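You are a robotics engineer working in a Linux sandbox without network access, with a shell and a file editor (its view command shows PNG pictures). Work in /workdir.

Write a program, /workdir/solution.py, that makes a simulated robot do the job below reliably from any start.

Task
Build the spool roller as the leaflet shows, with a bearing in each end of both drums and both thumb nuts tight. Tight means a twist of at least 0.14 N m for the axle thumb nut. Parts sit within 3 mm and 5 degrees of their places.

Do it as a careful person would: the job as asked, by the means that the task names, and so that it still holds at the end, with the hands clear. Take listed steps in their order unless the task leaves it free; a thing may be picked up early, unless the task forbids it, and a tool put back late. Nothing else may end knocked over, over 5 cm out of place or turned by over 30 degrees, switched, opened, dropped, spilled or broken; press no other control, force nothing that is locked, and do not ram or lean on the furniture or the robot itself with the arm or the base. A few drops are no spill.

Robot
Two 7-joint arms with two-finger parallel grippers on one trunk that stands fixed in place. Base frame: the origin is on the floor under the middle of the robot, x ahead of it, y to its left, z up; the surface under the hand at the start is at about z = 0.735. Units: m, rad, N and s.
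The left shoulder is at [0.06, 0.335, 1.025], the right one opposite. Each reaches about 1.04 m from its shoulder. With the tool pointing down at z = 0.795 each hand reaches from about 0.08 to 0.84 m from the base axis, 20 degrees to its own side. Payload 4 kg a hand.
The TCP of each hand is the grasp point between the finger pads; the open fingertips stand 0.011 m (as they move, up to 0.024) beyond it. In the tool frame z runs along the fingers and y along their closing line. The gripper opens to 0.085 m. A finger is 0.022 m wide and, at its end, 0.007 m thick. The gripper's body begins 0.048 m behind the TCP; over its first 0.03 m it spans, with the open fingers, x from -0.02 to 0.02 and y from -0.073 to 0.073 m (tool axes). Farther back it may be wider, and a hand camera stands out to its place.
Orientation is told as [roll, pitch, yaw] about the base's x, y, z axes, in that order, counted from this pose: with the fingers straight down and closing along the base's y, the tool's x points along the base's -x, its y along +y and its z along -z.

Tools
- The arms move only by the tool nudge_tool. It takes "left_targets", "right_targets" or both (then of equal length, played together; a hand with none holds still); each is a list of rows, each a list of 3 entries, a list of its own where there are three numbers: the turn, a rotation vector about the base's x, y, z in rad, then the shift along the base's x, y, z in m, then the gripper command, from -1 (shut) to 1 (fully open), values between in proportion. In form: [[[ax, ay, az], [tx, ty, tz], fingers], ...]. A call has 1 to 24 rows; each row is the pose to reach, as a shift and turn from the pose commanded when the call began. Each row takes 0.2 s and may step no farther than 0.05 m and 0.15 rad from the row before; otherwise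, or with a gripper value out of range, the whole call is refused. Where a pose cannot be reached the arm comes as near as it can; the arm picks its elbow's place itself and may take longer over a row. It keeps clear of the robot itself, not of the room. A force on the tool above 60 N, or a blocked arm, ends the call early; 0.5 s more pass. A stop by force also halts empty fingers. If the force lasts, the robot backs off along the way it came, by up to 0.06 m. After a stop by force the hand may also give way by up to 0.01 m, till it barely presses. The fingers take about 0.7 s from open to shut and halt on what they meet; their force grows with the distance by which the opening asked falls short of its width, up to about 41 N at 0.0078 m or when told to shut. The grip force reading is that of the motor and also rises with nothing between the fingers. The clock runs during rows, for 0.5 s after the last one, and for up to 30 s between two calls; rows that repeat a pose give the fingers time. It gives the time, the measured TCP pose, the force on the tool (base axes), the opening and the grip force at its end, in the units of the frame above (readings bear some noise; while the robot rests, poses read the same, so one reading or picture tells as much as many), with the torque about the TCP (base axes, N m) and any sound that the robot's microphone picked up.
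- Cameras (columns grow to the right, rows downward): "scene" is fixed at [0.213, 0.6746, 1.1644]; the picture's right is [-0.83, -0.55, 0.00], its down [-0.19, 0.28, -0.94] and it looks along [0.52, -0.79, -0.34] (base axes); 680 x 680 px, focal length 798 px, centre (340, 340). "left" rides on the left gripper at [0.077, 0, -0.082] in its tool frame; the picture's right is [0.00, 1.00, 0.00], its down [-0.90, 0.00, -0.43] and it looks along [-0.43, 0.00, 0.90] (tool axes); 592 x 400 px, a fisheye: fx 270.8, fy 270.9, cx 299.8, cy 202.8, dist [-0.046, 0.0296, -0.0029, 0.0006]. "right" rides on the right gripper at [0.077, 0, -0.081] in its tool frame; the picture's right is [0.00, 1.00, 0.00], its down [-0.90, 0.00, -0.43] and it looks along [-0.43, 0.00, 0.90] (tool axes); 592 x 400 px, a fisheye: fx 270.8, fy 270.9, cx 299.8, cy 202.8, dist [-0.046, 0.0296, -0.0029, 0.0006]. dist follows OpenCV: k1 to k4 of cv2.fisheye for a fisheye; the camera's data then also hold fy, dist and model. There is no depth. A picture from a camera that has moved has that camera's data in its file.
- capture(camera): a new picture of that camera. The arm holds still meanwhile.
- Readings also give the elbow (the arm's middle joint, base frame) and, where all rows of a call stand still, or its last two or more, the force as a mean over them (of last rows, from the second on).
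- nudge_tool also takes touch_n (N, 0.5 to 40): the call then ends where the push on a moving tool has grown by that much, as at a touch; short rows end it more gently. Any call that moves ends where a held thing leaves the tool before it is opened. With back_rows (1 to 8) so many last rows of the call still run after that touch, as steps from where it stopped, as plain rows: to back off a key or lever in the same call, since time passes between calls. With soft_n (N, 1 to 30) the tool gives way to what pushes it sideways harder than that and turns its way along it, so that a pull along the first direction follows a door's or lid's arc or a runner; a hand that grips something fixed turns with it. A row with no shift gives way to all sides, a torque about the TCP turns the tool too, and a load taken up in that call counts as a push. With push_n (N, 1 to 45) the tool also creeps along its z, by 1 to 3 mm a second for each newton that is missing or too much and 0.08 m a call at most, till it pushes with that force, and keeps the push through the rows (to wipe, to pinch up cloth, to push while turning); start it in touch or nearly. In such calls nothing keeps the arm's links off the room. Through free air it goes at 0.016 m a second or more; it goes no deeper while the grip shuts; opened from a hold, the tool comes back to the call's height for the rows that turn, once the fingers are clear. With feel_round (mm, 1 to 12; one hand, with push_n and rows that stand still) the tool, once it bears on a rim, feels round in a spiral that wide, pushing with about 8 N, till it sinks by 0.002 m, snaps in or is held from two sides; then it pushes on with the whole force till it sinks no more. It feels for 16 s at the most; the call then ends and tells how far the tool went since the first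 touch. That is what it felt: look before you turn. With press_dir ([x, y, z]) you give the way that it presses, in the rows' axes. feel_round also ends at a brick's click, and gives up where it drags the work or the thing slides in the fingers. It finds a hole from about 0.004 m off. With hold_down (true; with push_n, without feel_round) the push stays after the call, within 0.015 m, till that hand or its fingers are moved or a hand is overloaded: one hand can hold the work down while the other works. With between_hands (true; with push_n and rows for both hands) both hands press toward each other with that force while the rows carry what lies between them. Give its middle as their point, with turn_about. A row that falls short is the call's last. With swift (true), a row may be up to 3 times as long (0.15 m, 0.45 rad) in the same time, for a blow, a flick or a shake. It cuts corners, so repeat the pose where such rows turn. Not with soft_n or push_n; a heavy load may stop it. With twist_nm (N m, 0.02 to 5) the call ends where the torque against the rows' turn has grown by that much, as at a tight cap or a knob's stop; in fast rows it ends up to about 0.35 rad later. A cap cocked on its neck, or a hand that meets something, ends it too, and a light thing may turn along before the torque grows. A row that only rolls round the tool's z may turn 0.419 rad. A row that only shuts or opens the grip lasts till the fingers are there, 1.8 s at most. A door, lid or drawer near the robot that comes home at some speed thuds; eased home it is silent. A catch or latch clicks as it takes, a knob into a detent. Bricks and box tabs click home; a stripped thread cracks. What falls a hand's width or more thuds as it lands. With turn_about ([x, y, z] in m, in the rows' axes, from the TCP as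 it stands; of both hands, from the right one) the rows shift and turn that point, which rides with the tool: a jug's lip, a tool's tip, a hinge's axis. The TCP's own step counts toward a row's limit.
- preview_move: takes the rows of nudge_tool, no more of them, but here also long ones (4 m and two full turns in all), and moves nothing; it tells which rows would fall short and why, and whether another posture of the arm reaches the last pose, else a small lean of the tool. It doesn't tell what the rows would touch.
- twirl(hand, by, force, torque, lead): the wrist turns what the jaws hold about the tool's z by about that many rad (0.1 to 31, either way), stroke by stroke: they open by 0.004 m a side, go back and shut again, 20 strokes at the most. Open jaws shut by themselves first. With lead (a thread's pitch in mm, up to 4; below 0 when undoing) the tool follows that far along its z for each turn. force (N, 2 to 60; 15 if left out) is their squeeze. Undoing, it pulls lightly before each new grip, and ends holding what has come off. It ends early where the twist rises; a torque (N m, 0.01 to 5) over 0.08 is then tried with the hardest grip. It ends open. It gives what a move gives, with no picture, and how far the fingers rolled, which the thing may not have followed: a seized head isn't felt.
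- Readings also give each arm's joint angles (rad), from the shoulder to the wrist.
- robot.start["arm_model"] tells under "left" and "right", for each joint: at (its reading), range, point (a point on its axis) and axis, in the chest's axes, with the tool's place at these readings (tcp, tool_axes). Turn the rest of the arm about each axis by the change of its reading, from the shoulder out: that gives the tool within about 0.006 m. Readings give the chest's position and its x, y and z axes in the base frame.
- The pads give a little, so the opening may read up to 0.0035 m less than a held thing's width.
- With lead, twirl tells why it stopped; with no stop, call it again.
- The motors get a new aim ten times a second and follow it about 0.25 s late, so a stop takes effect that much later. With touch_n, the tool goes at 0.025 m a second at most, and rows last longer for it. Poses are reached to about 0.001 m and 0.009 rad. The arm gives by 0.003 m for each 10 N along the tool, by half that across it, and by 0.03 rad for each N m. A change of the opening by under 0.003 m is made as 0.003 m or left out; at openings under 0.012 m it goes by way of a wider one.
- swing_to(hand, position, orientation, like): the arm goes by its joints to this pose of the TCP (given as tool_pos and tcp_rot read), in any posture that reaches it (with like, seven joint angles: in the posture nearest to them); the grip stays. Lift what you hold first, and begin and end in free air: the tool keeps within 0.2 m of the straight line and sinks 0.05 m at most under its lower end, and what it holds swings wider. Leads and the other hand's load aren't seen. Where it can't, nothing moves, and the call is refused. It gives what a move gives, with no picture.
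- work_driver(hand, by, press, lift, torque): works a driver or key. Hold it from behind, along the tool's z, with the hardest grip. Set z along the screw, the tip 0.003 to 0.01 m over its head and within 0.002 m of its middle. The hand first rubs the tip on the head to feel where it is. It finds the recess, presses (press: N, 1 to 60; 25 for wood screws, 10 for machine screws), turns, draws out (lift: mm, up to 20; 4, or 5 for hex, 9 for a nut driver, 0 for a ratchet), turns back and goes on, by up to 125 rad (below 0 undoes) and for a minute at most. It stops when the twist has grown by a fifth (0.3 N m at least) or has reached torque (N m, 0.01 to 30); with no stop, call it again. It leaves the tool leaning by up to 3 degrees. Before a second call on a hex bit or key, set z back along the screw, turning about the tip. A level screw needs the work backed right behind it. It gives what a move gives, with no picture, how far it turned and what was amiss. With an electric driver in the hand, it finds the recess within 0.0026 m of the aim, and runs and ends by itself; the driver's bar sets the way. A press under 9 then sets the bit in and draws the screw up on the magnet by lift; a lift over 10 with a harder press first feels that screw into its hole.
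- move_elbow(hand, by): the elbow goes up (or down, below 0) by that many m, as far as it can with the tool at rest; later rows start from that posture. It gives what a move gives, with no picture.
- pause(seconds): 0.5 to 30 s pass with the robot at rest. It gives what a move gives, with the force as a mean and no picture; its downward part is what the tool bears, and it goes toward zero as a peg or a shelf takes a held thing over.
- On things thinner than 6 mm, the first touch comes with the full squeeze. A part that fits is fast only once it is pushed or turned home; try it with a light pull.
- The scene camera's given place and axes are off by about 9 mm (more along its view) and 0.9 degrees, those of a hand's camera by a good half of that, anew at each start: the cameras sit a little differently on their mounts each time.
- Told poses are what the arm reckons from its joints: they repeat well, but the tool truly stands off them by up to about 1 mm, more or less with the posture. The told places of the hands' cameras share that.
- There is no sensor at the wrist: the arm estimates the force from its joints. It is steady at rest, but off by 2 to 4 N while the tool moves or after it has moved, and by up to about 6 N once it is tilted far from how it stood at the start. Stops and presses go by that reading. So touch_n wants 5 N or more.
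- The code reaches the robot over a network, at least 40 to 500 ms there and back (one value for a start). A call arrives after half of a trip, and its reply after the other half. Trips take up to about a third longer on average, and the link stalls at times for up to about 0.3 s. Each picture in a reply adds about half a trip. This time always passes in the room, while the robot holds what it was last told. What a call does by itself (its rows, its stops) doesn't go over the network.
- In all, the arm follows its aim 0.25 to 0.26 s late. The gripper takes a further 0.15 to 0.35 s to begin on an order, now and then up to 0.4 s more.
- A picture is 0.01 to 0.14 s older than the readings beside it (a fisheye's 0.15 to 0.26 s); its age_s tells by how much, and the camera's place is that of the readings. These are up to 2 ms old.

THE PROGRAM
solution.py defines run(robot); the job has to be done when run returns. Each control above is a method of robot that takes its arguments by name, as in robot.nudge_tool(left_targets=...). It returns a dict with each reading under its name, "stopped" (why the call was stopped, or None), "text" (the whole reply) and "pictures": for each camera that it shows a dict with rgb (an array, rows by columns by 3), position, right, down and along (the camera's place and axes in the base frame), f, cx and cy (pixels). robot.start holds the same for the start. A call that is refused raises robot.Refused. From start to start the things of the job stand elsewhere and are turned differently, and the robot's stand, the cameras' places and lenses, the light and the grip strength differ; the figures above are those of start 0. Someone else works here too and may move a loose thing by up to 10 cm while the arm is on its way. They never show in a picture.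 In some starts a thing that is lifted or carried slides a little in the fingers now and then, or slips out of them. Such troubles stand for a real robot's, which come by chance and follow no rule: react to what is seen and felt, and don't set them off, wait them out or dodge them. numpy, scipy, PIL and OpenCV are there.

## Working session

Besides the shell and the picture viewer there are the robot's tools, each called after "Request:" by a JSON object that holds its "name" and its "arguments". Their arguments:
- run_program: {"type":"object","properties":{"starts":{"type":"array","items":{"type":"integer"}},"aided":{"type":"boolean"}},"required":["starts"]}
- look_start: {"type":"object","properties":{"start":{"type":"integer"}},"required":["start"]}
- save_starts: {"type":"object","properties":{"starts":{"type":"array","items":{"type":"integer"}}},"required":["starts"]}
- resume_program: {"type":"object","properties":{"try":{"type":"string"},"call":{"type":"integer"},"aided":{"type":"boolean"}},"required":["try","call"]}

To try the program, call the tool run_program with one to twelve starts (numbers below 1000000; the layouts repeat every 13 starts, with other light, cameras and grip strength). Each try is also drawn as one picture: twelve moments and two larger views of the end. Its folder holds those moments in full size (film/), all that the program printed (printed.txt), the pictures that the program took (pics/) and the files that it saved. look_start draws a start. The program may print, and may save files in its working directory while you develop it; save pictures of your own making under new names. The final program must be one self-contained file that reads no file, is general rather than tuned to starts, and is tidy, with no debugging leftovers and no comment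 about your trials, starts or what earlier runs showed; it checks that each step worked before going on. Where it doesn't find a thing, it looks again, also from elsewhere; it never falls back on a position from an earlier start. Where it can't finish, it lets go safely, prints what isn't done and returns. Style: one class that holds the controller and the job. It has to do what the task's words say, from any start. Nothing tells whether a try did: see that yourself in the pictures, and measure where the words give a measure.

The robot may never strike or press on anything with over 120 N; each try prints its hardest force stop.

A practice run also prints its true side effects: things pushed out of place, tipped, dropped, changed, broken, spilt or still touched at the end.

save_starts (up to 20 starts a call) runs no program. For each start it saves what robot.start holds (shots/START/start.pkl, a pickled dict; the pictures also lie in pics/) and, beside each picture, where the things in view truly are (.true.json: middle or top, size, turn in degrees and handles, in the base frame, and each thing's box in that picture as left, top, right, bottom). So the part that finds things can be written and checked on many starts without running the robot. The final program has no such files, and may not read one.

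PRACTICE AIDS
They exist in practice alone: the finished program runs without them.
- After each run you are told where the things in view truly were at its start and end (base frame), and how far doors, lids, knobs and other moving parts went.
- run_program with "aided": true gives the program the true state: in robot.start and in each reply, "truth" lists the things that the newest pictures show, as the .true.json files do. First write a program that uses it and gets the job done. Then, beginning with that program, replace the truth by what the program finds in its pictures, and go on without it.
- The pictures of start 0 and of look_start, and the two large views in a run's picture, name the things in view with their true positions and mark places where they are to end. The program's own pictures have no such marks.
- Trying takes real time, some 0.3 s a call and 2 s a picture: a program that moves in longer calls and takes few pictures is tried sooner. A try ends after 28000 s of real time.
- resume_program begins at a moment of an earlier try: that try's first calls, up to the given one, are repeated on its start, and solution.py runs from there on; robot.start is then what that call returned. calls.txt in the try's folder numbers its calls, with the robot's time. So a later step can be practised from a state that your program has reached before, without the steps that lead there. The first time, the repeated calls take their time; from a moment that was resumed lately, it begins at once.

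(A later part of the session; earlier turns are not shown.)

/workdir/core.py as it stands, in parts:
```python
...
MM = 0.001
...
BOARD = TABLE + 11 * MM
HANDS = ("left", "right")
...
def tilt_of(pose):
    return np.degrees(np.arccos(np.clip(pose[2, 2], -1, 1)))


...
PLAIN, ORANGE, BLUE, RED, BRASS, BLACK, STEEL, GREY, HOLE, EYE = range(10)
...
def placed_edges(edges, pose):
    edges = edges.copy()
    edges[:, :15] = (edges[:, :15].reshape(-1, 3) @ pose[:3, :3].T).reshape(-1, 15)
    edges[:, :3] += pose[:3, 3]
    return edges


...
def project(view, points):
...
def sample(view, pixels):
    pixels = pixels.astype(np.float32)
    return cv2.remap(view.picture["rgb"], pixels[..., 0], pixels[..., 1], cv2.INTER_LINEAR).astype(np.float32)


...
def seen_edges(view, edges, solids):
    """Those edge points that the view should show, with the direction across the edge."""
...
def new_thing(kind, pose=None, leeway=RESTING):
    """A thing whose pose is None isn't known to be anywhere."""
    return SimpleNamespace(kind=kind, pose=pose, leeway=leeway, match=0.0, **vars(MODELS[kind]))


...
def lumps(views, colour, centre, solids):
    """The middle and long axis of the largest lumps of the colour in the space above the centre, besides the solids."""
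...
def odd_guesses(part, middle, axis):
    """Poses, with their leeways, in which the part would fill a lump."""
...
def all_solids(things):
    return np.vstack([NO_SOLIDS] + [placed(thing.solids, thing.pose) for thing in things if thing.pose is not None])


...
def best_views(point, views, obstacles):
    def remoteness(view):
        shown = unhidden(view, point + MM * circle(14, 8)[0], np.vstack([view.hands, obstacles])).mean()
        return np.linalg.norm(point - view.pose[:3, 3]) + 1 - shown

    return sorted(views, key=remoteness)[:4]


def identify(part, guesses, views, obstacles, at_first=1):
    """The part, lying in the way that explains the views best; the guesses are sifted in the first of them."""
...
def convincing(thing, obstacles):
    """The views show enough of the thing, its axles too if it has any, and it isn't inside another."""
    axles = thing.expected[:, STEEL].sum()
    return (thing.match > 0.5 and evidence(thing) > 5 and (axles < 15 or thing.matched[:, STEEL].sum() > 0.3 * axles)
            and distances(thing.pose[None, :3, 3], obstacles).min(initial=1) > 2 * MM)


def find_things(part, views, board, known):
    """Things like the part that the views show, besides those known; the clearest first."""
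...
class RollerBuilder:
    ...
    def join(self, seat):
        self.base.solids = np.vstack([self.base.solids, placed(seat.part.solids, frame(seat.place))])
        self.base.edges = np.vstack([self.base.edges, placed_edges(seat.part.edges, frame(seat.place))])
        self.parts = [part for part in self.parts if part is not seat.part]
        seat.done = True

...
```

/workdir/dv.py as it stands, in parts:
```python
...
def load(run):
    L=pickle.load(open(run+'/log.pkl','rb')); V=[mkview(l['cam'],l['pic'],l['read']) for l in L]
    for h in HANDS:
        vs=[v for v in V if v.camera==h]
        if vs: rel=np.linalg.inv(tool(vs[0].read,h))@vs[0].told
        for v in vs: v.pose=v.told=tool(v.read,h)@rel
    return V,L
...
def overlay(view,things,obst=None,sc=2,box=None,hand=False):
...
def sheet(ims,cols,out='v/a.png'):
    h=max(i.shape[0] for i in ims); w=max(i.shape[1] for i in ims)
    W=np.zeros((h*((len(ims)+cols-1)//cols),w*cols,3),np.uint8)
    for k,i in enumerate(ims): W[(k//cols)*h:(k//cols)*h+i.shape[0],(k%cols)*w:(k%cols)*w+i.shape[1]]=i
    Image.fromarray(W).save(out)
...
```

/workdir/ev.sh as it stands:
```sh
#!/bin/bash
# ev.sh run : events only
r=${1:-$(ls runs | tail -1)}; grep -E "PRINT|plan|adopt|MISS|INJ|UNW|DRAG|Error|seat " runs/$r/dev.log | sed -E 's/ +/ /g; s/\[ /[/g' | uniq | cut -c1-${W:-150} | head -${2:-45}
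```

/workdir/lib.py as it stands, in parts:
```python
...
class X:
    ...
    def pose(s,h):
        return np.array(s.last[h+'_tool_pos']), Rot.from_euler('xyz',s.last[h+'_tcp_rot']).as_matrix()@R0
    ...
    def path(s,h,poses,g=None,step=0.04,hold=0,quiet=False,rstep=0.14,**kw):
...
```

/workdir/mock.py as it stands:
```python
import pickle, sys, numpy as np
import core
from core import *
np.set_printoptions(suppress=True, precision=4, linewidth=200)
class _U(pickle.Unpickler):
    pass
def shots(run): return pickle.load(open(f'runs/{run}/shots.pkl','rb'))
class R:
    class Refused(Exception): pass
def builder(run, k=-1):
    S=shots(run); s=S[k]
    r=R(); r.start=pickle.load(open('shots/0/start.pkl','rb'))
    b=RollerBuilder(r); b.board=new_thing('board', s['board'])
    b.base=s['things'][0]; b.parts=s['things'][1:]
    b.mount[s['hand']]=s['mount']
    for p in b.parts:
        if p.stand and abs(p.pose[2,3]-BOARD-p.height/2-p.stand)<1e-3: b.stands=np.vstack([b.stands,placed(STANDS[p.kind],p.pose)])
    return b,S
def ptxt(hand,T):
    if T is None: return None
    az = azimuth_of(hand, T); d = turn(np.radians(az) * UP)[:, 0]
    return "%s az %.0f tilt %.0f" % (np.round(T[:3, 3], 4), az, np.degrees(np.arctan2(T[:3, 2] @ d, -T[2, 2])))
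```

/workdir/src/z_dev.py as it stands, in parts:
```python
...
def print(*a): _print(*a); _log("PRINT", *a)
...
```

```bash
cd /workdir && W=150 ./ev.sh 028_start60 200 | grep -vE "adopt (axle|loose|nut)|plan" | head -90; cat t33.py; cat dv.py; ls -la runs/028_start60/shots.pkl runs/028_start56/shots.pkl
```

```text
 adopt drum match 0.94 at [0.6775 0.3098 0.783 ] lean 0.0 yaw 3.0 TRUE err [-0.5 0.8 0. ] tilt 0 yaw 53.0
 adopt drum match 0.94 at [0.694 -0.241 0.783] lean 0.0 yaw 1.3 TRUE err [-0. -0. 0.] tilt 0 yaw -65.0
 adopt bearing match 0.97 at [0.6349 -0.1152 0.7565] lean 0.0 yaw -0.0 TRUE err [-0.1 -0.2 0.5] tilt 0 yaw -90.0
 adopt bearing match 0.97 at [0.6348 0.1551 0.7565] lean 0.0 yaw 0.0 TRUE err [-0.2 0.1 0.5] tilt 0 yaw -90.0
 adopt bearing match 0.97 at [0.6551 -0.1754 0.7565] lean 0.0 yaw 0.0 TRUE err [0.1 -0.4 0.5] tilt 0 yaw -90.0
 adopt bearing match 0.96 at [0.6548 0.2153 0.7565] lean 0.0 yaw 0.0 TRUE err [-0.2 0.3 0.5] tilt 0 yaw -90.0
 INJECTED DROP at [0.6613 0.0578 0.8841] az -15 tilt 0 share 0.44
PRINT lower bearing 1: the bearing slipped out of the left hand
 seat None bearing match 0.24 at [0.6709 0.0695 0.7556] lean 0.0 yaw -90.0 moved [-0. -0. -0.9] [-0. -0. -0.] TRUE err [23.9 15.5 0.6] tilt 37 yaw -13
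PRINT lower bearing 1: the bearing isn't on its axle
 adopt drum match 0.86 at [0.6779 0.3094 0.783 ] lean 0.0 yaw -0.5 TRUE err [-0.1 0.4 0. ] tilt 0 yaw 53.0
 adopt drum match 0.90 at [0.6947 -0.2404 0.783 ] lean 0.0 yaw 13.2 TRUE err [0.7 0.6 0. ] tilt 0 yaw -65.0
 adopt bearing match 0.89 at [0.635 -0.1148 0.7565] lean 0.0 yaw -0.0 TRUE err [-0. 0.2 0.5] tilt 0 yaw -90.0
 adopt bearing match 0.91 at [0.655 -0.1749 0.7565] lean 0.0 yaw -0.0 TRUE err [0. 0.1 0.5] tilt 0 yaw -90.0
 adopt bearing match 0.89 at [0.6557 0.2151 0.7565] lean 0.0 yaw -0.0 TRUE err [0.7 0.1 0.5] tilt 0 yaw -90.0
 adopt bearing match 0.76 at [0.808 -0.0318 0.7555] lean 90.4 yaw 5.8 TRUE err [161. -85.8 0.5] tilt 37 yaw -133.0
 INJECTED DROP at [0.6977 0.0825 0.8841] az -15 tilt -0 share 0.92
PRINT lower bearing 1: the bearing slipped out of the left hand
 seat None bearing match 0.24 at [0.6709 0.0693 0.7557] lean 0.0 yaw -90.1 moved [-0.1 -0. -0.8] [0. -0. -0.] TRUE err [23.9 15.3 0.7] tilt 37 yaw -13
PRINT lower bearing 1: the bearing isn't on its axle
 seat True bearing match 0.87 at [0.6711 0.0705 0.7573] lean 0.0 yaw -90.9 moved [0. 0. 0.8] [-0. 0. -0.] TRUE err [0.1 0.5 1.3] tilt 0 yaw -74.0
PRINT lower bearing 1: in place
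 adopt bearing match 0.87 at [0.6978 0.0812 0.7495] lean 0.0 yaw -0.0 TRUE err [0.8 0.2 0.5] tilt 0 yaw -91.0
 adopt bearing match 0.88 at [0.5012 0.04 0.7385] lean 0.0 yaw -0.0 TRUE err [0.2 0. 0.5] tilt 0 yaw -90.0
 INJECTED DROP at [0.6683 -0.0468 0.8868] az -30 tilt 15 share 1.00
PRINT lower bearing 2: the bearing slipped out of the left hand
 seat None bearing match 0.21 at [0.6694 -0.0287 0.7578] lean 0.0 yaw -91.0 moved [0.1 -0. 1.3] [0. 0. 0.] TRUE err [1.4 20.3 2.8] tilt 41 yaw -97.0
PRINT lower bearing 2: the bearing isn't on its axle
 adopt drum match 0.88 at [0.6783 0.3091 0.783 ] lean 0.0 yaw -0.9 TRUE err [0.3 0.1 0. ] tilt 0 yaw 53.0
 adopt drum match 0.92 at [0.6943 -0.2411 0.783 ] lean 0.0 yaw -6.6 TRUE err [0.3 -0.1 0. ] tilt 0 yaw -65.0
 adopt bearing match 0.90 at [0.6555 -0.1746 0.7565] lean 0.0 yaw 0.0 TRUE err [0.5 0.4 0.5] tilt 0 yaw -90.0
 adopt bearing match 0.68 at [0.8025 0.083 0.7568] lean 95.5 yaw 43.6 TRUE err [131.5 13. 0.8] tilt 0 yaw -74.0
 adopt bearing match 0.68 at [0.808 0.0621 0.7569] lean 73.1 yaw -23.8 TRUE err [137. -7.9 0.9] tilt 0 yaw -74.0
 INJECTED DROP at [0.6659 -0.0207 0.8842] az 60 tilt 0 share 0.39
PRINT lower bearing 2: the bearing slipped out of the right hand
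 seat None bearing match 0.37 at [0.6696 -0.0301 0.7571] lean 0.0 yaw -91.3 moved [0. 0. 0.6] [-0. -0. -0.] TRUE err [1.6 18.9 2.1] tilt 41 yaw -97.0
PRINT lower bearing 2: the bearing isn't on its axle
 adopt bearing match 0.76 at [0.6843 0.0739 0.7424] lean 56.1 yaw -180.0 TRUE err [13.3 3.9 -13.6] tilt 0 yaw -74.0
 DRAG bearing [0.6843 0.0739 0.7424]
PRINT lower bearing 2: no hand can reach the bearing
 adopt drum match 0.86 at [0.6781 0.3088 0.783 ] lean 0.0 yaw -1.9 TRUE err [0.1 -0.2 0. ] tilt 0 yaw 53.0
 adopt drum match 0.92 at [0.6945 -0.2413 0.783 ] lean 0.0 yaw -1.0 TRUE err [0.5 -0.3 0. ] tilt 0 yaw -65.0
 UNWIND left [1.243, 0.834, 1.094, 1.82, 1.995, -0.431, -2.724]
 UNWOUND [0.4701 0.2999 1.1501] az 0 tilt -0 [0.08, 0.236, 0.012, 1.251, 0.0, 1.656, -0.072] None
 UNWIND left [-0.389, 1.354, -1.63, 1.297, -1.726, -1.161, 3.063]
 UNWOUND [0.4697 0.2997 1.1498] az 0 tilt -0 [0.093, 0.234, 0.031, 1.257, -0.009, 1.653, -0.066] None
 adopt bearing match 0.73 at [0.8076 -0.0307 0.7557] lean 89.2 yaw -9.8 TRUE err [139.6 18.3 0.7] tilt 41 yaw -97.0
PRINT lower bearing 2: the left hand didn't get hold of the bearing
 UNWIND left [1.396, 0.578, 0.696, 1.998, -2.665, -0.271, 1.843]
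 UNWOUND [0.4695 0.2996 1.1498] az 0 tilt -0 [0.063, 0.234, -0.007, 1.257, -0.002, 1.653, -0.072] None
 UNWIND left [-0.78, 0.787, -0.988, 1.656, -2.34, -0.85, 2.861]
 UNWOUND [0.4704 0.3003 1.1496] az 0 tilt 0 [0.033, 0.234, -0.044, 1.257, 0.005, 1.648, -0.075] None
 UNWIND right [-0.332, 0.674, 0.154, 1.634, 2.327, -1.154, -0.908]
 UNWOUND [0.4703 -0.3004 1.1499] az -0 tilt 0 [0.087, 0.234, 0.024, 1.257, -0.005, 1.651, -0.066] None
PRINT lower bearing 2: no bearing is to be seen
 UNWIND left [-0.531, 1.4, -1.726, 1.435, -1.679, -1.218, 3.063]
 UNWOUND [0.47 0.3003 1.1495] az -0 tilt 0 [0.037, 0.234, -0.042, 1.258, 0.007, 1.648, -0.073] None
 UNWIND left [1.384, 0.572, 0.684, 2.004, -2.628, -0.262, 1.806]
 UNWOUND [0.4703 0.2998 1.1503] az 0 tilt 0 [0.051, 0.236, -0.021, 1.253, 0.0, 1.653, -0.073] None
 adopt bearing match 0.68 at [0.6521 0.0113 0.7545] lean 133.0 yaw -161.4 TRUE err [1.1 0.3 0.5] tilt 28 yaw -85.0
 UNWIND left [-0.834, 0.866, -1.133, 1.653, -2.204, -0.935, 2.765]
 UNWOUND [0.4697 0.3002 1.1495] az 0 tilt -0 [0.049, 0.236, -0.021, 1.257, 0.0, 1.651, -0.073] None
 adopt bearing match 0.87 at [0.4806 -0.0603 0.7385] lean 0.0 yaw 0.0 TRUE err [0.6 0.7 0.5] tilt 0 yaw -161.0
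 seat True bearing match 0.81 at [0.6709 -0.0292 0.7559] lean 0.0 yaw -90.1 moved [0.1 -0.1 -0.6] [0. 0. 0.] TRUE err [0.9 1.8 -0.1] tilt 0 yaw -179.0
PRINT lower bearing 2: in place
 INJECTED DROP at [0.6483 0.0765 0.9417] az -0 tilt 20 share 1.00
PRINT drum 1: the drum slipped out of the left hand
 seat None drum match 0.09 at [0.6744 0.0681 0.8509] lean 0.0 yaw -92.0 moved [0. 0. 59.9] [0. -0. -0.] TRUE err [47.4 -17.9 64.9] tilt 13 yaw 62.0
PRINT drum 1: the drum isn't on its axle
 adopt drum match 0.90 at [0.6944 -0.2411 0.783 ] lean 0.0 yaw 5.0 TRUE err [0.4 -0.1 0. ] tilt 0 yaw -65.0
 UNWIND left [1.414, 0.546, 0.831, 2.126, -2.882, -0.134, 2.131]
 UNWOUND [0.47 0.2997 1.15 ] az -0 tilt -0 [0.098, 0.236, 0.038, 1.253, -0.01, 1.655, -0.058] None
 adopt drum match 0.93 at [0.6264 0.0858 0.7869] lean 13.1 yaw -174.9 TRUE err [-0.6 -0.2 0.9] tilt 13 yaw 62.0
 adopt bearing match 0.76 at [0.8018 0.0768 0.7495] lean 0.0 yaw -0.0 TRUE err [131.8 7.8 -6.5] tilt 0 yaw -73.0
 UNWIND left [1.271, 0.789, 1.093, 1.899, 1.967, -0.394, -2.667]
 UNWOUND [0.4698 0.3002 1.1501] az 0 tilt 0 [0.077, 0.23, 0.012, 1.26, -0.005, 1.648, -0.068] None
 UNWIND left [-0.77, 0.782, -0.972, 1.651, -2.349, -0.848, 2.859]
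 UNWOUND [0.4703 0.3005 1.1496] az 0 tilt 0 [0.016, 0.236, -0.068, 1.257, 0.012, 1.648, -0.084] None
 INJECTED DROP at [0.6554 0.0631 0.9421] az 30 tilt 20 share 1.00
PRINT drum 1: the drum slipped out of the right hand
 MISSED axle cheek match 0.33 at [0.6716 0.0184 0.7495] lean 0.0 yaw -90.4 moved [0.7 -1.4 0. ] [-0. -0. -0.2] TRUE err [1.6 -0.6 -0. ] tilt 0 yaw -90
PRINT drum 1: the axle cheek is no longer where it was
 MISSED axle cheek match 0.31 at [0.6706 0.0185 0.7495] lean 0.0 yaw -90.0 moved [-0.9 -0.6 0. ] [-0. 0. -0.1] TRUE err [0.6 -0.5 0. ] tilt 0 yaw -90.
PRINT drum 1: the axle cheek is no longer where it was
 adopt drum match 0.90 at [0.6264 0.0861 0.7866] lean 12.7 yaw -178.5 TRUE err [-0.6 0.1 0.6] tilt 13 yaw 62.0
 adopt bearing match 0.62 at [0.7813 0.0933 0.7547] lean 112.1 yaw -139.2 TRUE err [111.3 24.3 -1.3] tilt 0 yaw -73.0
 MISSED axle cheek match 0.33 at [0.6714 0.0188 0.7495] lean 0.0 yaw -90.3 moved [0.2 -0.9 0. ] [-0. -0. -0.1] TRUE err [1.4 -0.2 0. ] tilt 0 yaw -90.
PRINT drum 1: the axle cheek is no longer where it was
 MISSED axle cheek match 0.29 at [0.6711 0.0183 0.7495] lean 0.0 yaw -90.3 moved [-0.1 -1.2 0. ] [-0. -0. -0.3] TRUE err [1.1 -0.7 0. ] tilt 0 yaw -90
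PRINT drum 1: the axle cheek is no longer where it was
from mock import *
import time, dv
S=shots('023_start40')
for ks in ([3,4,5],[4,5,6],[6,7,8]):
    views=[S[k]['view'] for k in ks]; things=[t for t in S[ks[0]]['things']]
    others=all_solids(things); t=time.process_time()
    L=list(lumps(views,ORANGE,np.array([0.666,0.02,BOARD]),others)); print(time.process_time()-t,L)
    for m,a in L:
        th=new_thing('loose cheek'); t=time.process_time()
        f=identify(th,odd_guesses(th,m,a),best_views(m,views,others),others,3)
        print(' ',f.pose[:3,3],tilt_of(f.pose),heading(f.pose[:3,0]),f.match,f.leeway is FREE,convincing(f,others),time.process_time()-t)
from core import *
import core,pickle,json,glob,time
from PIL import Image,ImageDraw
np.set_printoptions(suppress=True,precision=4,linewidth=200)
R0=np.diag([-1.,1,-1])
def tool(read,h): return frame(read[h+'_tool_pos'],Rotation.from_euler('xyz',read[h+'_tcp_rot']).as_matrix()@R0)
def mkview(cam,pic,read,mount=None):
    hands=np.vstack([placed(hand_solids(read[h+'_grip_width']),tool(read,h)) for h in HANDS])
    T=camera_pose(pic)
    return SimpleNamespace(camera=cam,picture=pic,told=T,pose=T if mount is None else T@mount,hands=hands,read=read)
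def load(run):
    L=pickle.load(open(run+'/log.pkl','rb')); V=[mkview(l['cam'],l['pic'],l['read']) for l in L]
    for h in HANDS:
        vs=[v for v in V if v.camera==h]
        if vs: rel=np.linalg.inv(tool(vs[0].read,h))@vs[0].told
        for v in vs: v.pose=v.told=tool(v.read,h)@rel
    return V,L
def truth(k):
    th={}
    for c in ['scene','left','right']:
        for t in json.load(open(f'/workdir/shots/{k%13}/pics/000_{c}.true.json'))['things']: th[(t['name'],tuple(t['centre']))]=t
    return list(th.values())
KIND={'drum bearing':'bearing','roller drum':'drum','axle thumb nut':'nut','loose cheek':'loose cheek','axle cheek':'axle cheek'}
def tthing(t):
    k=KIND[t['name']]; c=np.array(t['centre'],float); R=turn(UP*np.radians(t['yaw']))
    if 'cheek' in k: c=c+R[:,1]*0.004; c[2]=t['foot_top_z'][0]+0.0035
    if k=='bearing': c[2]=np.mean(t['foot_top_z'])
    return new_thing(k,frame(c,R))
def overlay(view,things,obst=None,sc=2,box=None,hand=False):
    im=cv2.resize(view.picture['rgb'],None,fx=sc,fy=sc,interpolation=cv2.INTER_CUBIC)
    solids=np.vstack([view.hands]+[placed(t.solids,t.pose) for t in things]+([] if obst is None else [obst]))
    if hand:
        h,w=view.picture['rgb'].shape[:2]; g=np.stack(np.meshgrid(np.arange(0,w,2.),np.arange(0,h,2.)),-1)
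        S=view.hands if obst is None else np.vstack([view.hands,obst])
        d=ray_depths(view.pose[:3,3],rays_through(view,g.reshape(-1,2)),S); m=np.where(np.isfinite(d.min(1)),d.argmin(1),-1).reshape(g.shape[:2])
        e=(m!=np.roll(m,1,0))|(m!=np.roll(m,1,1)); 
        for y,x in zip(*np.nonzero(e)): im[int(y*2*sc),int(x*2*sc)]=(0,255,255); 
    for t in things:
        P,A,C=seen_edges(view,placed_edges(t.edges,t.pose),solids)
        if len(P)<1: continue
        o,f,px=edge_offsets(view,P,A,C,2)
        for uv,oo,ff in zip(project(view,P),o,f):
            x,y=((uv+.5)*sc-.5).round().astype(int)
            im[max(y-1,0):y+1,max(x-1,0):x+1]=(0,255,0) if ff and abs(oo)<1 else (255,255,0) if ff else (255,0,255)
    if box is not None: im=im[int(box[1]*sc):int(box[3]*sc),int(box[0]*sc):int(box[2]*sc)]
    return im
def sheet(ims,cols,out='v/a.png'):
    h=max(i.shape[0] for i in ims); w=max(i.shape[1] for i in ims)
    W=np.zeros((h*((len(ims)+cols-1)//cols),w*cols,3),np.uint8)
    for k,i in enumerate(ims): W[(k//cols)*h:(k//cols)*h+i.shape[0],(k%cols)*w:(k%cols)*w+i.shape[1]]=i
    Image.fromarray(W).save(out)
NONE=np.zeros((0,17))
HM=np.diag(np.r_[[.005]*3,[.008]*3])
-rw-r--r-- 1 agent agent 474610135 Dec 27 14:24 runs/028_start56/shots.pkl
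-rw-r--r-- 1 agent agent 405203001 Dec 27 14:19 runs/028_start60/shots.pkl
```

```bash
cd /workdir && for r in 028_start60 028_start56; do echo $r; grep -E "look #|adopt bearing|PRINT" runs/$r/dev.log | sed -E 's/ elbow.*//; s/ +/ /g' | awk '/look #/{last=$2; next} {print last, $0}' | grep -E "adopt|slipped" | grep -vE "match 0.(9|8)" | cut -c1-120; done
```

```text
028_start60
#13 PRINT lower bearing 1: the bearing slipped out of the left hand
#58  adopt bearing match 0.76 at [ 0.808 -0.0318 0.7555] lean 90.4 yaw 5.8 TRUE err [161. -85.8 0.5] tilt 37 yaw -133.0
#60 PRINT lower bearing 1: the bearing slipped out of the left hand
#103 PRINT lower bearing 2: the bearing slipped out of the left hand
#123  adopt bearing match 0.68 at [0.8025 0.083 0.7568] lean 95.5 yaw 43.6 TRUE err [131.5 13. 0.8] tilt 0 yaw -74.0
#151  adopt bearing match 0.68 at [0.808 0.0621 0.7569] lean 73.1 yaw -23.8 TRUE err [137. -7.9 0.9] tilt 0 yaw -74.0
#153 PRINT lower bearing 2: the bearing slipped out of the right hand
#158  adopt bearing match 0.76 at [0.6843 0.0739 0.7424] lean 56.1 yaw -180.0 TRUE err [ 13.3 3.9 -13.6] tilt 0 yaw -74.
#246  adopt bearing match 0.73 at [ 0.8076 -0.0307 0.7557] lean 89.2 yaw -9.8 TRUE err [139.6 18.3 0.7] tilt 41 yaw -97.
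#356  adopt bearing match 0.68 at [0.6521 0.0113 0.7545] lean 133.0 yaw -161.4 TRUE err [1.1 0.3 0.5] tilt 28 yaw -85.0
#386 PRINT drum 1: the drum slipped out of the left hand
#427  adopt bearing match 0.76 at [0.8018 0.0768 0.7495] lean 0.0 yaw -0.0 TRUE err [131.8 7.8 -6.5] tilt 0 yaw -73.0
#454 PRINT drum 1: the drum slipped out of the right hand
#507  adopt bearing match 0.62 at [0.7813 0.0933 0.7547] lean 112.1 yaw -139.2 TRUE err [111.3 24.3 -1.3] tilt 0 yaw -73
028_start56
#13 PRINT lower bearing 1: the bearing slipped out of the right hand
#37 PRINT lower bearing 1: the bearing slipped out of the right hand
#47 PRINT lower bearing 2: the bearing slipped out of the right hand
#66 PRINT lower bearing 2: the bearing slipped out of the left hand
#243  adopt bearing match 0.68 at [ 0.6324 -0.0134 0.7401] lean 57.0 yaw -178.7 TRUE err [-97.6 6.6 -15.9] tilt 0 yaw 96
```

```bash
cd /workdir && cat > t36.py <<'EOF'
from mock import *
import dv
S=shots('028_start60'); ims=[]
def crop(s,p,things=(),half=45,sc=4):
    uv=project(s['view'],np.array(p)); x,y=np.clip(uv,[half,half],[592-half,400-half])
    return dv.overlay(s['view'],list(things),sc=sc,box=(x-half,y-half,x+half,y+half))
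for ks,p in (((57,58),(0.808,-0.0318,0.7555)),((426,427),(0.8018,0.0768,0.7495)),((14,16),(0.647,0.054,0.755)),((104,106),(0.668,-0.049,0.755))):
    for k in ks: ims.append(crop(S[k],p))
dv.sheet(ims,4)
print(S[16]['truth'][0])
for t in S[16]['truth']: print(t['name'],t['centre'],t['tilt'],t['yaw'])
EOF
python t36.py
```

```text
{'name': 'drum bearing', 'centre': [0.647, 0.054, 0.755], 'size': [0.022, 0.022, 0.007], 'yaw': -133.0, 'tilt': 37, 'foot_top_z': [0.744, 0.765]}
drum bearing [0.647, 0.054, 0.755] 37 -133.0
roller drum [0.678, 0.309, 0.783] 0 53.0
drum bearing [0.655, 0.215, 0.756] 0 -90.0
drum bearing [0.635, -0.115, 0.756] 0 -90.0
roller drum [0.694, -0.241, 0.783] 0 -65.0
drum bearing [0.655, -0.175, 0.756] 0 -90.0
loose cheek [0.786, 0.02, 0.758] 0 -90.0
axle thumb nut [0.591, 0.183, 0.753] 0 126.0
axle thumb nut [0.547, -0.132, 0.747] 55 -47.0
axle cheek [0.666, 0.02, 0.794] 0 -90.0
spool roller kit board [0.705, 0.02, 0.746] 0 -90.0
leaflet [0.975, 0.018, 0.868] 0 -91.0
```

View /workdir/v/a.png

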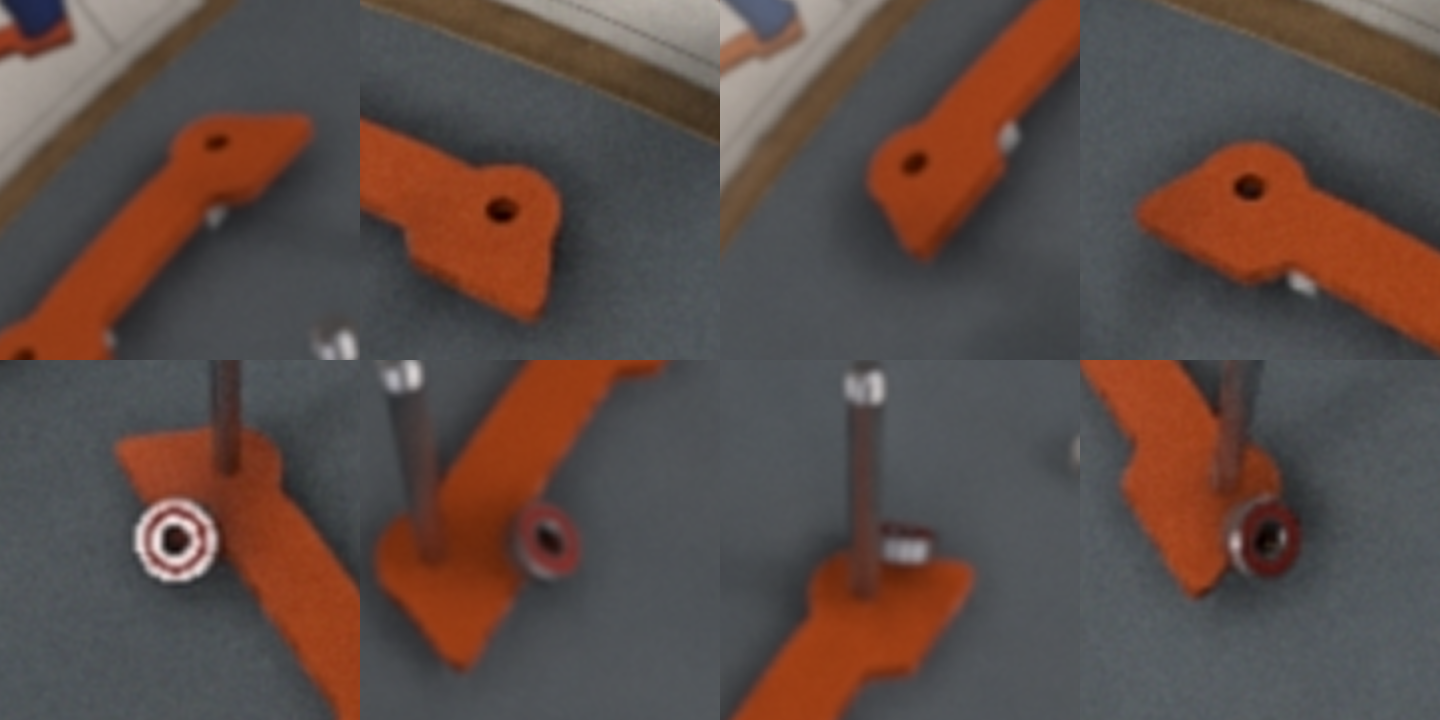

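```bash
cd /workdir && ls runs | tr '\n' ' '; cat > t37.py <<'EOF'
from mock import *
import glob,os
for run in sorted(os.path.basename(r) for r in glob.glob('runs/021_*')+glob.glob('runs/020_*')+glob.glob('runs/028_*')):
    if not os.path.exists(f'runs/{run}/shots.pkl'): continue
    S=shots(run)
    if len(S)<14: continue
    things=S[12]['things']; out=[]
    for hand in HANDS:
        H={RED:[],ORANGE:[]}
        for s in S[12:40]:
            if s['hand']!=hand: continue
            v=s['view']; sol=np.vstack([v.hands,all_solids(s['things'])])
            for t in s['things']:
                if t.colour not in H or np.linalg.norm(t.pose[:3,3]-v.pose[:3,3])>0.3: continue
                P,A,C=seen_edges(v,placed_edges(t.edges,t.pose),sol)
                k=C==t.colour
                if k.sum()<15: continue
                rgb=sample(v,project(v,(P-1.5*MM*A)[k][None]))[0].mean(0)
                H[t.colour].append(((rgb[1]-rgb[2])/(rgb[0]-rgb[2]),(rgb[0]-rgb[1])/(rgb.mean()+10)))
        for c in H:
            a=np.array(H[c]); 
            out.append('%s %s'%('R' if c==RED else 'O', '-' if not len(a) else '%.2f/%.2f/%.2f s%.2f'%(*np.percentile(a[:,0],[3,50,97]),np.percentile(a[:,1],5))))
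    print(run,' | '.join(out)); del S
EOF
python t37.py
```

```text
002_start10 003_start10 005_start10 006_start10 007_start10 008_start10 009_start10 010_start10 011_start10 012_start26 012_start27 012_start30 012_start32 012_start33 012_start37 013_start0 013_start10 014_start13 014_start23 014_start24 014_start4 015_start13 015_start23 016_start13 016_start23 017_start13 017_start17 017_start19 017_start20 018_start17 018_start18 018_start20 018_start24 019_start18 019_start20 019_start24 020_start17 020_start18 020_start20 021_start40 021_start41 021_start42 021_start47 021_start48 021_start51 022_start47 023_start40 024_start40 025_start40 026_start40 027_start40 028_start56 028_start60 020_start17 R 0.06/0.06/0.06 s0.65 | O 0.26/0.29/0.30 s0.71 | R 0.04/0.06/0.06 s0.63 | O 0.26/0.29/0.30 s0.69
020_start18 R 0.05/0.06/0.08 s0.84 | O 0.27/0.28/0.29 s0.77 | R 0.04/0.05/0.06 s0.67 | O 0.25/0.28/0.28 s0.66
020_start20 R -0.10/-0.03/-0.01 s0.65 | O 0.25/0.28/0.29 s0.62 | R -0.02/0.01/0.02 s0.58 | O 0.26/0.27/0.28 s0.75
021_start40 R 0.05/0.07/0.07 s0.58 | O 0.24/0.30/0.32 s0.62 | R 0.04/0.07/0.07 s0.67 | O 0.24/0.25/0.27 s0.68
021_start41 R -0.00/0.03/0.04 s0.71 | O 0.16/0.28/0.29 s0.59 | R -0.02/0.02/0.04 s0.61 | O 0.17/0.26/0.26 s0.71
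021_start42 R 0.06/0.06/0.08 s0.85 | O 0.20/0.28/0.29 s0.72 | R 0.07/0.08/0.10 s0.76 | O 0.27/0.28/0.29 s0.88
021_start47 R 0.02/0.04/0.06 s0.75 | O 0.15/0.28/0.30 s0.57 | R 0.06/0.06/0.08 s0.79 | O 0.21/0.28/0.29 s0.68
021_start48 R 0.05/0.06/0.07 s0.68 | O 0.23/0.29/0.31 s0.63 | R -0.01/0.06/0.07 s0.65 | O 0.25/0.27/0.28 s0.79
021_start51 R 0.07/0.07/0.09 s0.81 | O 0.18/0.29/0.30 s0.66 | R 0.04/0.06/0.07 s0.77 | O 0.27/0.28/0.28 s0.84
028_start56 R 0.08/0.09/0.26 s0.66 | O 0.23/0.27/0.28 s0.79 | R 0.07/0.07/0.09 s0.55 | O 0.26/0.29/0.29 s0.67
028_start60 R 0.02/0.04/0.04 s0.79 | O 0.26/0.26/0.27 s0.83 | R -0.02/0.04/0.17 s0.60 | O 0.25/0.26/0.27 s0.70
```

```bash
cd /workdir && cat > t38.py <<'EOF'
# cut the shots of the searches out of the big files
from mock import *
out={}
for run,ranges in (('028_start60',[(14,22),(61,70),(104,112),(154,162),(387,395),(455,462),(55,59),(121,124),(149,152),(244,247),(354,357),(425,428),(505,508)]),('028_start56',[(14,20),(38,43),(48,54),(67,73),(240,244)])):
    S=shots(run)
    for a,b in ranges: out[run[-2:],a]=S[a:b]
    del S
pickle.dump(out,open('cases.pkl','wb'))
EOF
python t38.py; cat > t39.py <<'EOF'
from mock import *
import time
C=pickle.load(open('cases.pkl','rb'))
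def err(f,s,name='drum bearing'):
    c=[t for t in s['truth'] if t['name']==name]
    if not c: return 'PHANTOM'
    t=min(c,key=lambda t:np.linalg.norm(f.pose[:3,3]-t['centre'])); e=np.linalg.norm(f.pose[:3,3]-t['centre'])*1e3
    return ('PHANTOM %s'%np.round(f.pose[:3,3],3) if e>8 else 'e%.1f t%d/%d'%(e,min(tilt_of(f.pose),180-tilt_of(f.pose)),min(t['tilt'],180-t['tilt'])))+' m%.2f'%f.match
for key,S in C.items():
    if key[1] in (387,455): continue
    board=new_thing('board',S[0]['board']); things=S[0]['things']; others=all_solids(things)
    lost={tuple(t['centre']):t['tilt'] for s in S for t in s['truth'] if t['name']=='drum bearing' and not any(x.kind=='bearing' and np.linalg.norm(x.pose[:3,3]-t['centre'])<0.01 for x in things) }
    t0=time.process_time()
    print(key,'lost',lost)
    print('    ',' | '.join(', '.join(err(f,s) for f in find_things(new_thing('bearing'),[s['view']],board,things)) for s in S))
    for k in range(0,len(S)-2,3):
        views=[s['view'] for s in S[k:k+3]]; th=new_thing('bearing'); res=[]
        for middle,axis in lumps(views,RED,np.r_[things[0].pose[:2,3],BOARD],others):
            f=identify(th,odd_guesses(th,middle,axis),best_views(middle,views,others),others,3)
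            res.append(err(f,S[k])+(' OK' if convincing(f,others) else ' no'))
        print('       lumps',k,res)
EOF
python t39.py
```

```text
('60', 14) lost {(0.647, 0.054, 0.755): 37}
     PHANTOM [ 0.809 -0.025  0.757] m0.69 |  | PHANTOM [ 0.807 -0.035  0.756] m0.72 |  |  |  | PHANTOM [ 0.809 -0.033  0.756] m0.71 | 
       lumps 0 ['PHANTOM [0.761 0.023 0.788] m0.00 no', 'PHANTOM [0.657 0.024 0.777] m0.00 no', 'PHANTOM [0.717 0.102 0.847] m0.00 no']
       lumps 3 ['PHANTOM [0.767 0.015 0.785] m0.00 no', 'PHANTOM [0.661 0.017 0.775] m0.00 no', 'PHANTOM [ 0.643 -0.043  0.84 ] m0.00 no']
('60', 61) lost {(0.647, 0.054, 0.755): 37, (0.697, 0.081, 0.749): 0}
      |  |  |  |  |  |  | e8.0 t73/0 m0.82 | 
       lumps 0 ['PHANTOM [0.762 0.025 0.786] m0.00 no', 'PHANTOM [0.659 0.027 0.778] m0.00 no', 'PHANTOM [0.719 0.114 0.844] m0.00 no']
       lumps 3 ['PHANTOM [0.76  0.017 0.784] m0.00 no', 'PHANTOM [0.656 0.019 0.774] m0.00 no', 'PHANTOM [ 0.785 -0.059  0.855] m0.00 no']
       lumps 6 ['PHANTOM [0.77  0.02  0.778] m0.00 no', 'PHANTOM [0.666 0.026 0.77 ] m0.11 no', 'PHANTOM [0.672 0.012 0.851] m0.49 no']
('60', 104) lost {(0.647, 0.055, 0.755): 36, (0.668, -0.049, 0.755): 41, (0.671, 0.07, 0.756): 0}
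      |  | PHANTOM [0.808 0.075 0.757] m0.73, PHANTOM [0.778 0.089 0.755] m0.67 |  |  |  | PHANTOM [0.81  0.066 0.757] m0.65 | 
       lumps 0 ['PHANTOM [0.761 0.017 0.789] m0.00 no', 'PHANTOM [0.657 0.015 0.778] m0.00 no', 'PHANTOM [ 0.712 -0.068  0.85 ] m0.00 no']
       lumps 3 ['PHANTOM [0.767 0.024 0.786] m0.00 no', 'PHANTOM [0.66  0.024 0.777] m0.00 no', 'PHANTOM [ 0.654 -0.059  0.857] m0.00 no']
('60', 154) lost {(0.647, 0.055, 0.755): 36, (0.668, -0.049, 0.755): 41, (0.671, 0.07, 0.756): 0, (0.651, 0.011, 0.754): 28}
      |  |  |  |  |  |  | 
       lumps 0 ['PHANTOM [0.75  0.038 0.803] m0.00 no', 'PHANTOM [0.656 0.016 0.779] m0.00 no', 'PHANTOM [0.639 0.081 0.845] m0.00 no']
       lumps 3 ['PHANTOM [0.757 0.008 0.79 ] m0.00 no', 'PHANTOM [0.653 0.008 0.773] m0.00 no', 'PHANTOM [ 0.788 -0.089  0.851] m0.00 no']
('60', 55) lost {(0.647, 0.054, 0.755): 37}
     PHANTOM [0.807 0.076 0.757] m0.73 |  | PHANTOM [ 0.807 -0.035  0.756] m0.72 | 
       lumps 0 ['PHANTOM [0.66  0.021 0.774] m0.00 no', 'PHANTOM [0.767 0.019 0.782] m0.00 no', 'PHANTOM [0.74  0.083 0.826] m0.00 no']
('60', 121) lost {(0.647, 0.055, 0.755): 36, (0.668, -0.049, 0.755): 41, (0.671, 0.07, 0.756): 0}
      | PHANTOM [0.799 0.087 0.756] m0.70 | 
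       lumps 0 ['PHANTOM [0.653 0.008 0.77 ] m0.24 no', 'PHANTOM [0.776 0.02  0.779] m0.00 no', 'PHANTOM [ 0.695 -0.093  0.836] m0.62 OK']
('60', 149) lost {(0.647, 0.055, 0.755): 36, (0.668, -0.049, 0.755): 41, (0.671, 0.07, 0.756): 0}
      |  | 
       lumps 0 ['PHANTOM [0.667 0.015 0.769] m0.00 no', 'PHANTOM [0.778 0.025 0.779] m0.00 no', 'PHANTOM [ 0.687 -0.056  0.832] m0.00 no']
('60', 244) lost {(0.647, 0.055, 0.755): 36, (0.668, -0.049, 0.755): 41, (0.671, 0.07, 0.756): 0, (0.651, 0.011, 0.754): 28}
      | PHANTOM [ 0.808 -0.033  0.756] m0.71 | 
       lumps 0 ['PHANTOM [0.659 0.017 0.773] m0.00 no', 'PHANTOM [0.769 0.022 0.781] m0.00 no', 'PHANTOM [ 0.744 -0.054  0.822] m0.00 no']
('60', 354) lost {(0.647, 0.055, 0.755): 36, (0.668, -0.049, 0.755): 40, (0.671, 0.07, 0.756): 0, (0.651, 0.011, 0.754): 28}
      |  | 
       lumps 0 ['PHANTOM [0.767 0.024 0.77 ] m0.24 no', 'PHANTOM [0.654 0.026 0.768] m0.23 no', 'PHANTOM [ 0.683 -0.015  0.856] m0.29 no']
('60', 425) lost {(0.647, 0.055, 0.755): 38, (0.668, -0.058, 0.753): 21, (0.67, 0.069, 0.756): 0, (0.67, -0.031, 0.756): 0}
      | PHANTOM [0.81  0.069 0.757] m0.69 | 
       lumps 0 ['PHANTOM [0.658 0.015 0.771] m0.00 no', 'PHANTOM [0.77  0.029 0.775] m0.00 no', 'PHANTOM [0.732 0.039 0.842] m0.00 no']
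('60', 505) lost {(0.646, 0.054, 0.755): 35, (0.668, -0.058, 0.753): 21, (0.67, 0.069, 0.756): 0, (0.67, -0.031, 0.756): 0}
      | PHANTOM [0.782 0.095 0.755] m0.62 | 
       lumps 0 ['PHANTOM [0.762 0.02  0.789] m0.00 no', 'PHANTOM [0.659 0.038 0.777] m0.00 no', 'PHANTOM [ 0.662 -0.045  0.764] m0.00 no']
('56', 14) lost {(0.796, -0.173, 0.749): 180}
     e5.2 t0/0 m0.73 |  | PHANTOM [ 0.794 -0.173  0.758] m0.55 | e6.3 t0/0 m0.73 | e3.2 t0/0 m0.65 | 
       lumps 0 ['PHANTOM [ 0.719 -0.078  0.782] m0.00 no', 'PHANTOM [ 0.619 -0.076  0.785] m0.00 no', 'e1.5 t0/0 m0.59 OK']
       lumps 3 ['PHANTOM [ 0.721 -0.07   0.776] m0.00 no', 'PHANTOM [ 0.619 -0.068  0.78 ] m0.00 no', 'PHANTOM [0.689 0.005 0.838] m0.00 no']
('56', 38) lost {(0.69, -0.102, 0.749): 0}
     e2.6 t0/0 m0.91 | e5.4 t0/0 m0.77 | e5.3 t0/0 m0.73 | e2.7 t0/0 m0.90 | e2.7 t0/0 m0.89
       lumps 0 ['PHANTOM [ 0.718 -0.079  0.782] m0.00 no', 'PHANTOM [ 0.62  -0.077  0.785] m0.00 no', 'PHANTOM [0.717 0.04  0.82 ] m0.00 no']
('56', 48) lost {(0.73, -0.12, 0.756): 0, (0.705, -0.039, 0.749): 0}
      |  |  |  |  | 
       lumps 0 ['PHANTOM [ 0.719 -0.063  0.767] m0.00 no', 'PHANTOM [ 0.62  -0.061  0.785] m0.00 no', 'PHANTOM [ 0.708 -0.077  0.84 ] m0.22 no']
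       lumps 3 ['PHANTOM [ 0.723 -0.047  0.794] m0.00 no', 'PHANTOM [ 0.628 -0.051  0.801] m0.00 no']
('56', 67) lost {(0.73, -0.12, 0.756): 0, (0.705, -0.039, 0.749): 0, (0.705, -0.038, 0.756): 0}
      |  |  |  |  | 
       lumps 0 ['PHANTOM [ 0.719 -0.07   0.781] m0.00 no', 'PHANTOM [ 0.618 -0.071  0.785] m0.00 no', 'PHANTOM [ 0.713 -0.019  0.848] m0.00 no']
       lumps 3 ['PHANTOM [ 0.714 -0.06   0.784] m0.00 no', 'PHANTOM [ 0.622 -0.117  0.773] m0.00 no', 'PHANTOM [ 0.725 -0.022  0.824] m0.00 no']
('56', 240) lost {(0.731, -0.12, 0.756): 0, (0.73, -0.02, 0.756): 0, (0.73, -0.02, 0.77): 0, (0.73, -0.02, 0.763): 0}
      |  |  | 
       lumps 0 ['PHANTOM [ 0.728 -0.063  0.773] m0.00 no', 'PHANTOM [ 0.621 -0.065  0.782] m0.00 no']
```

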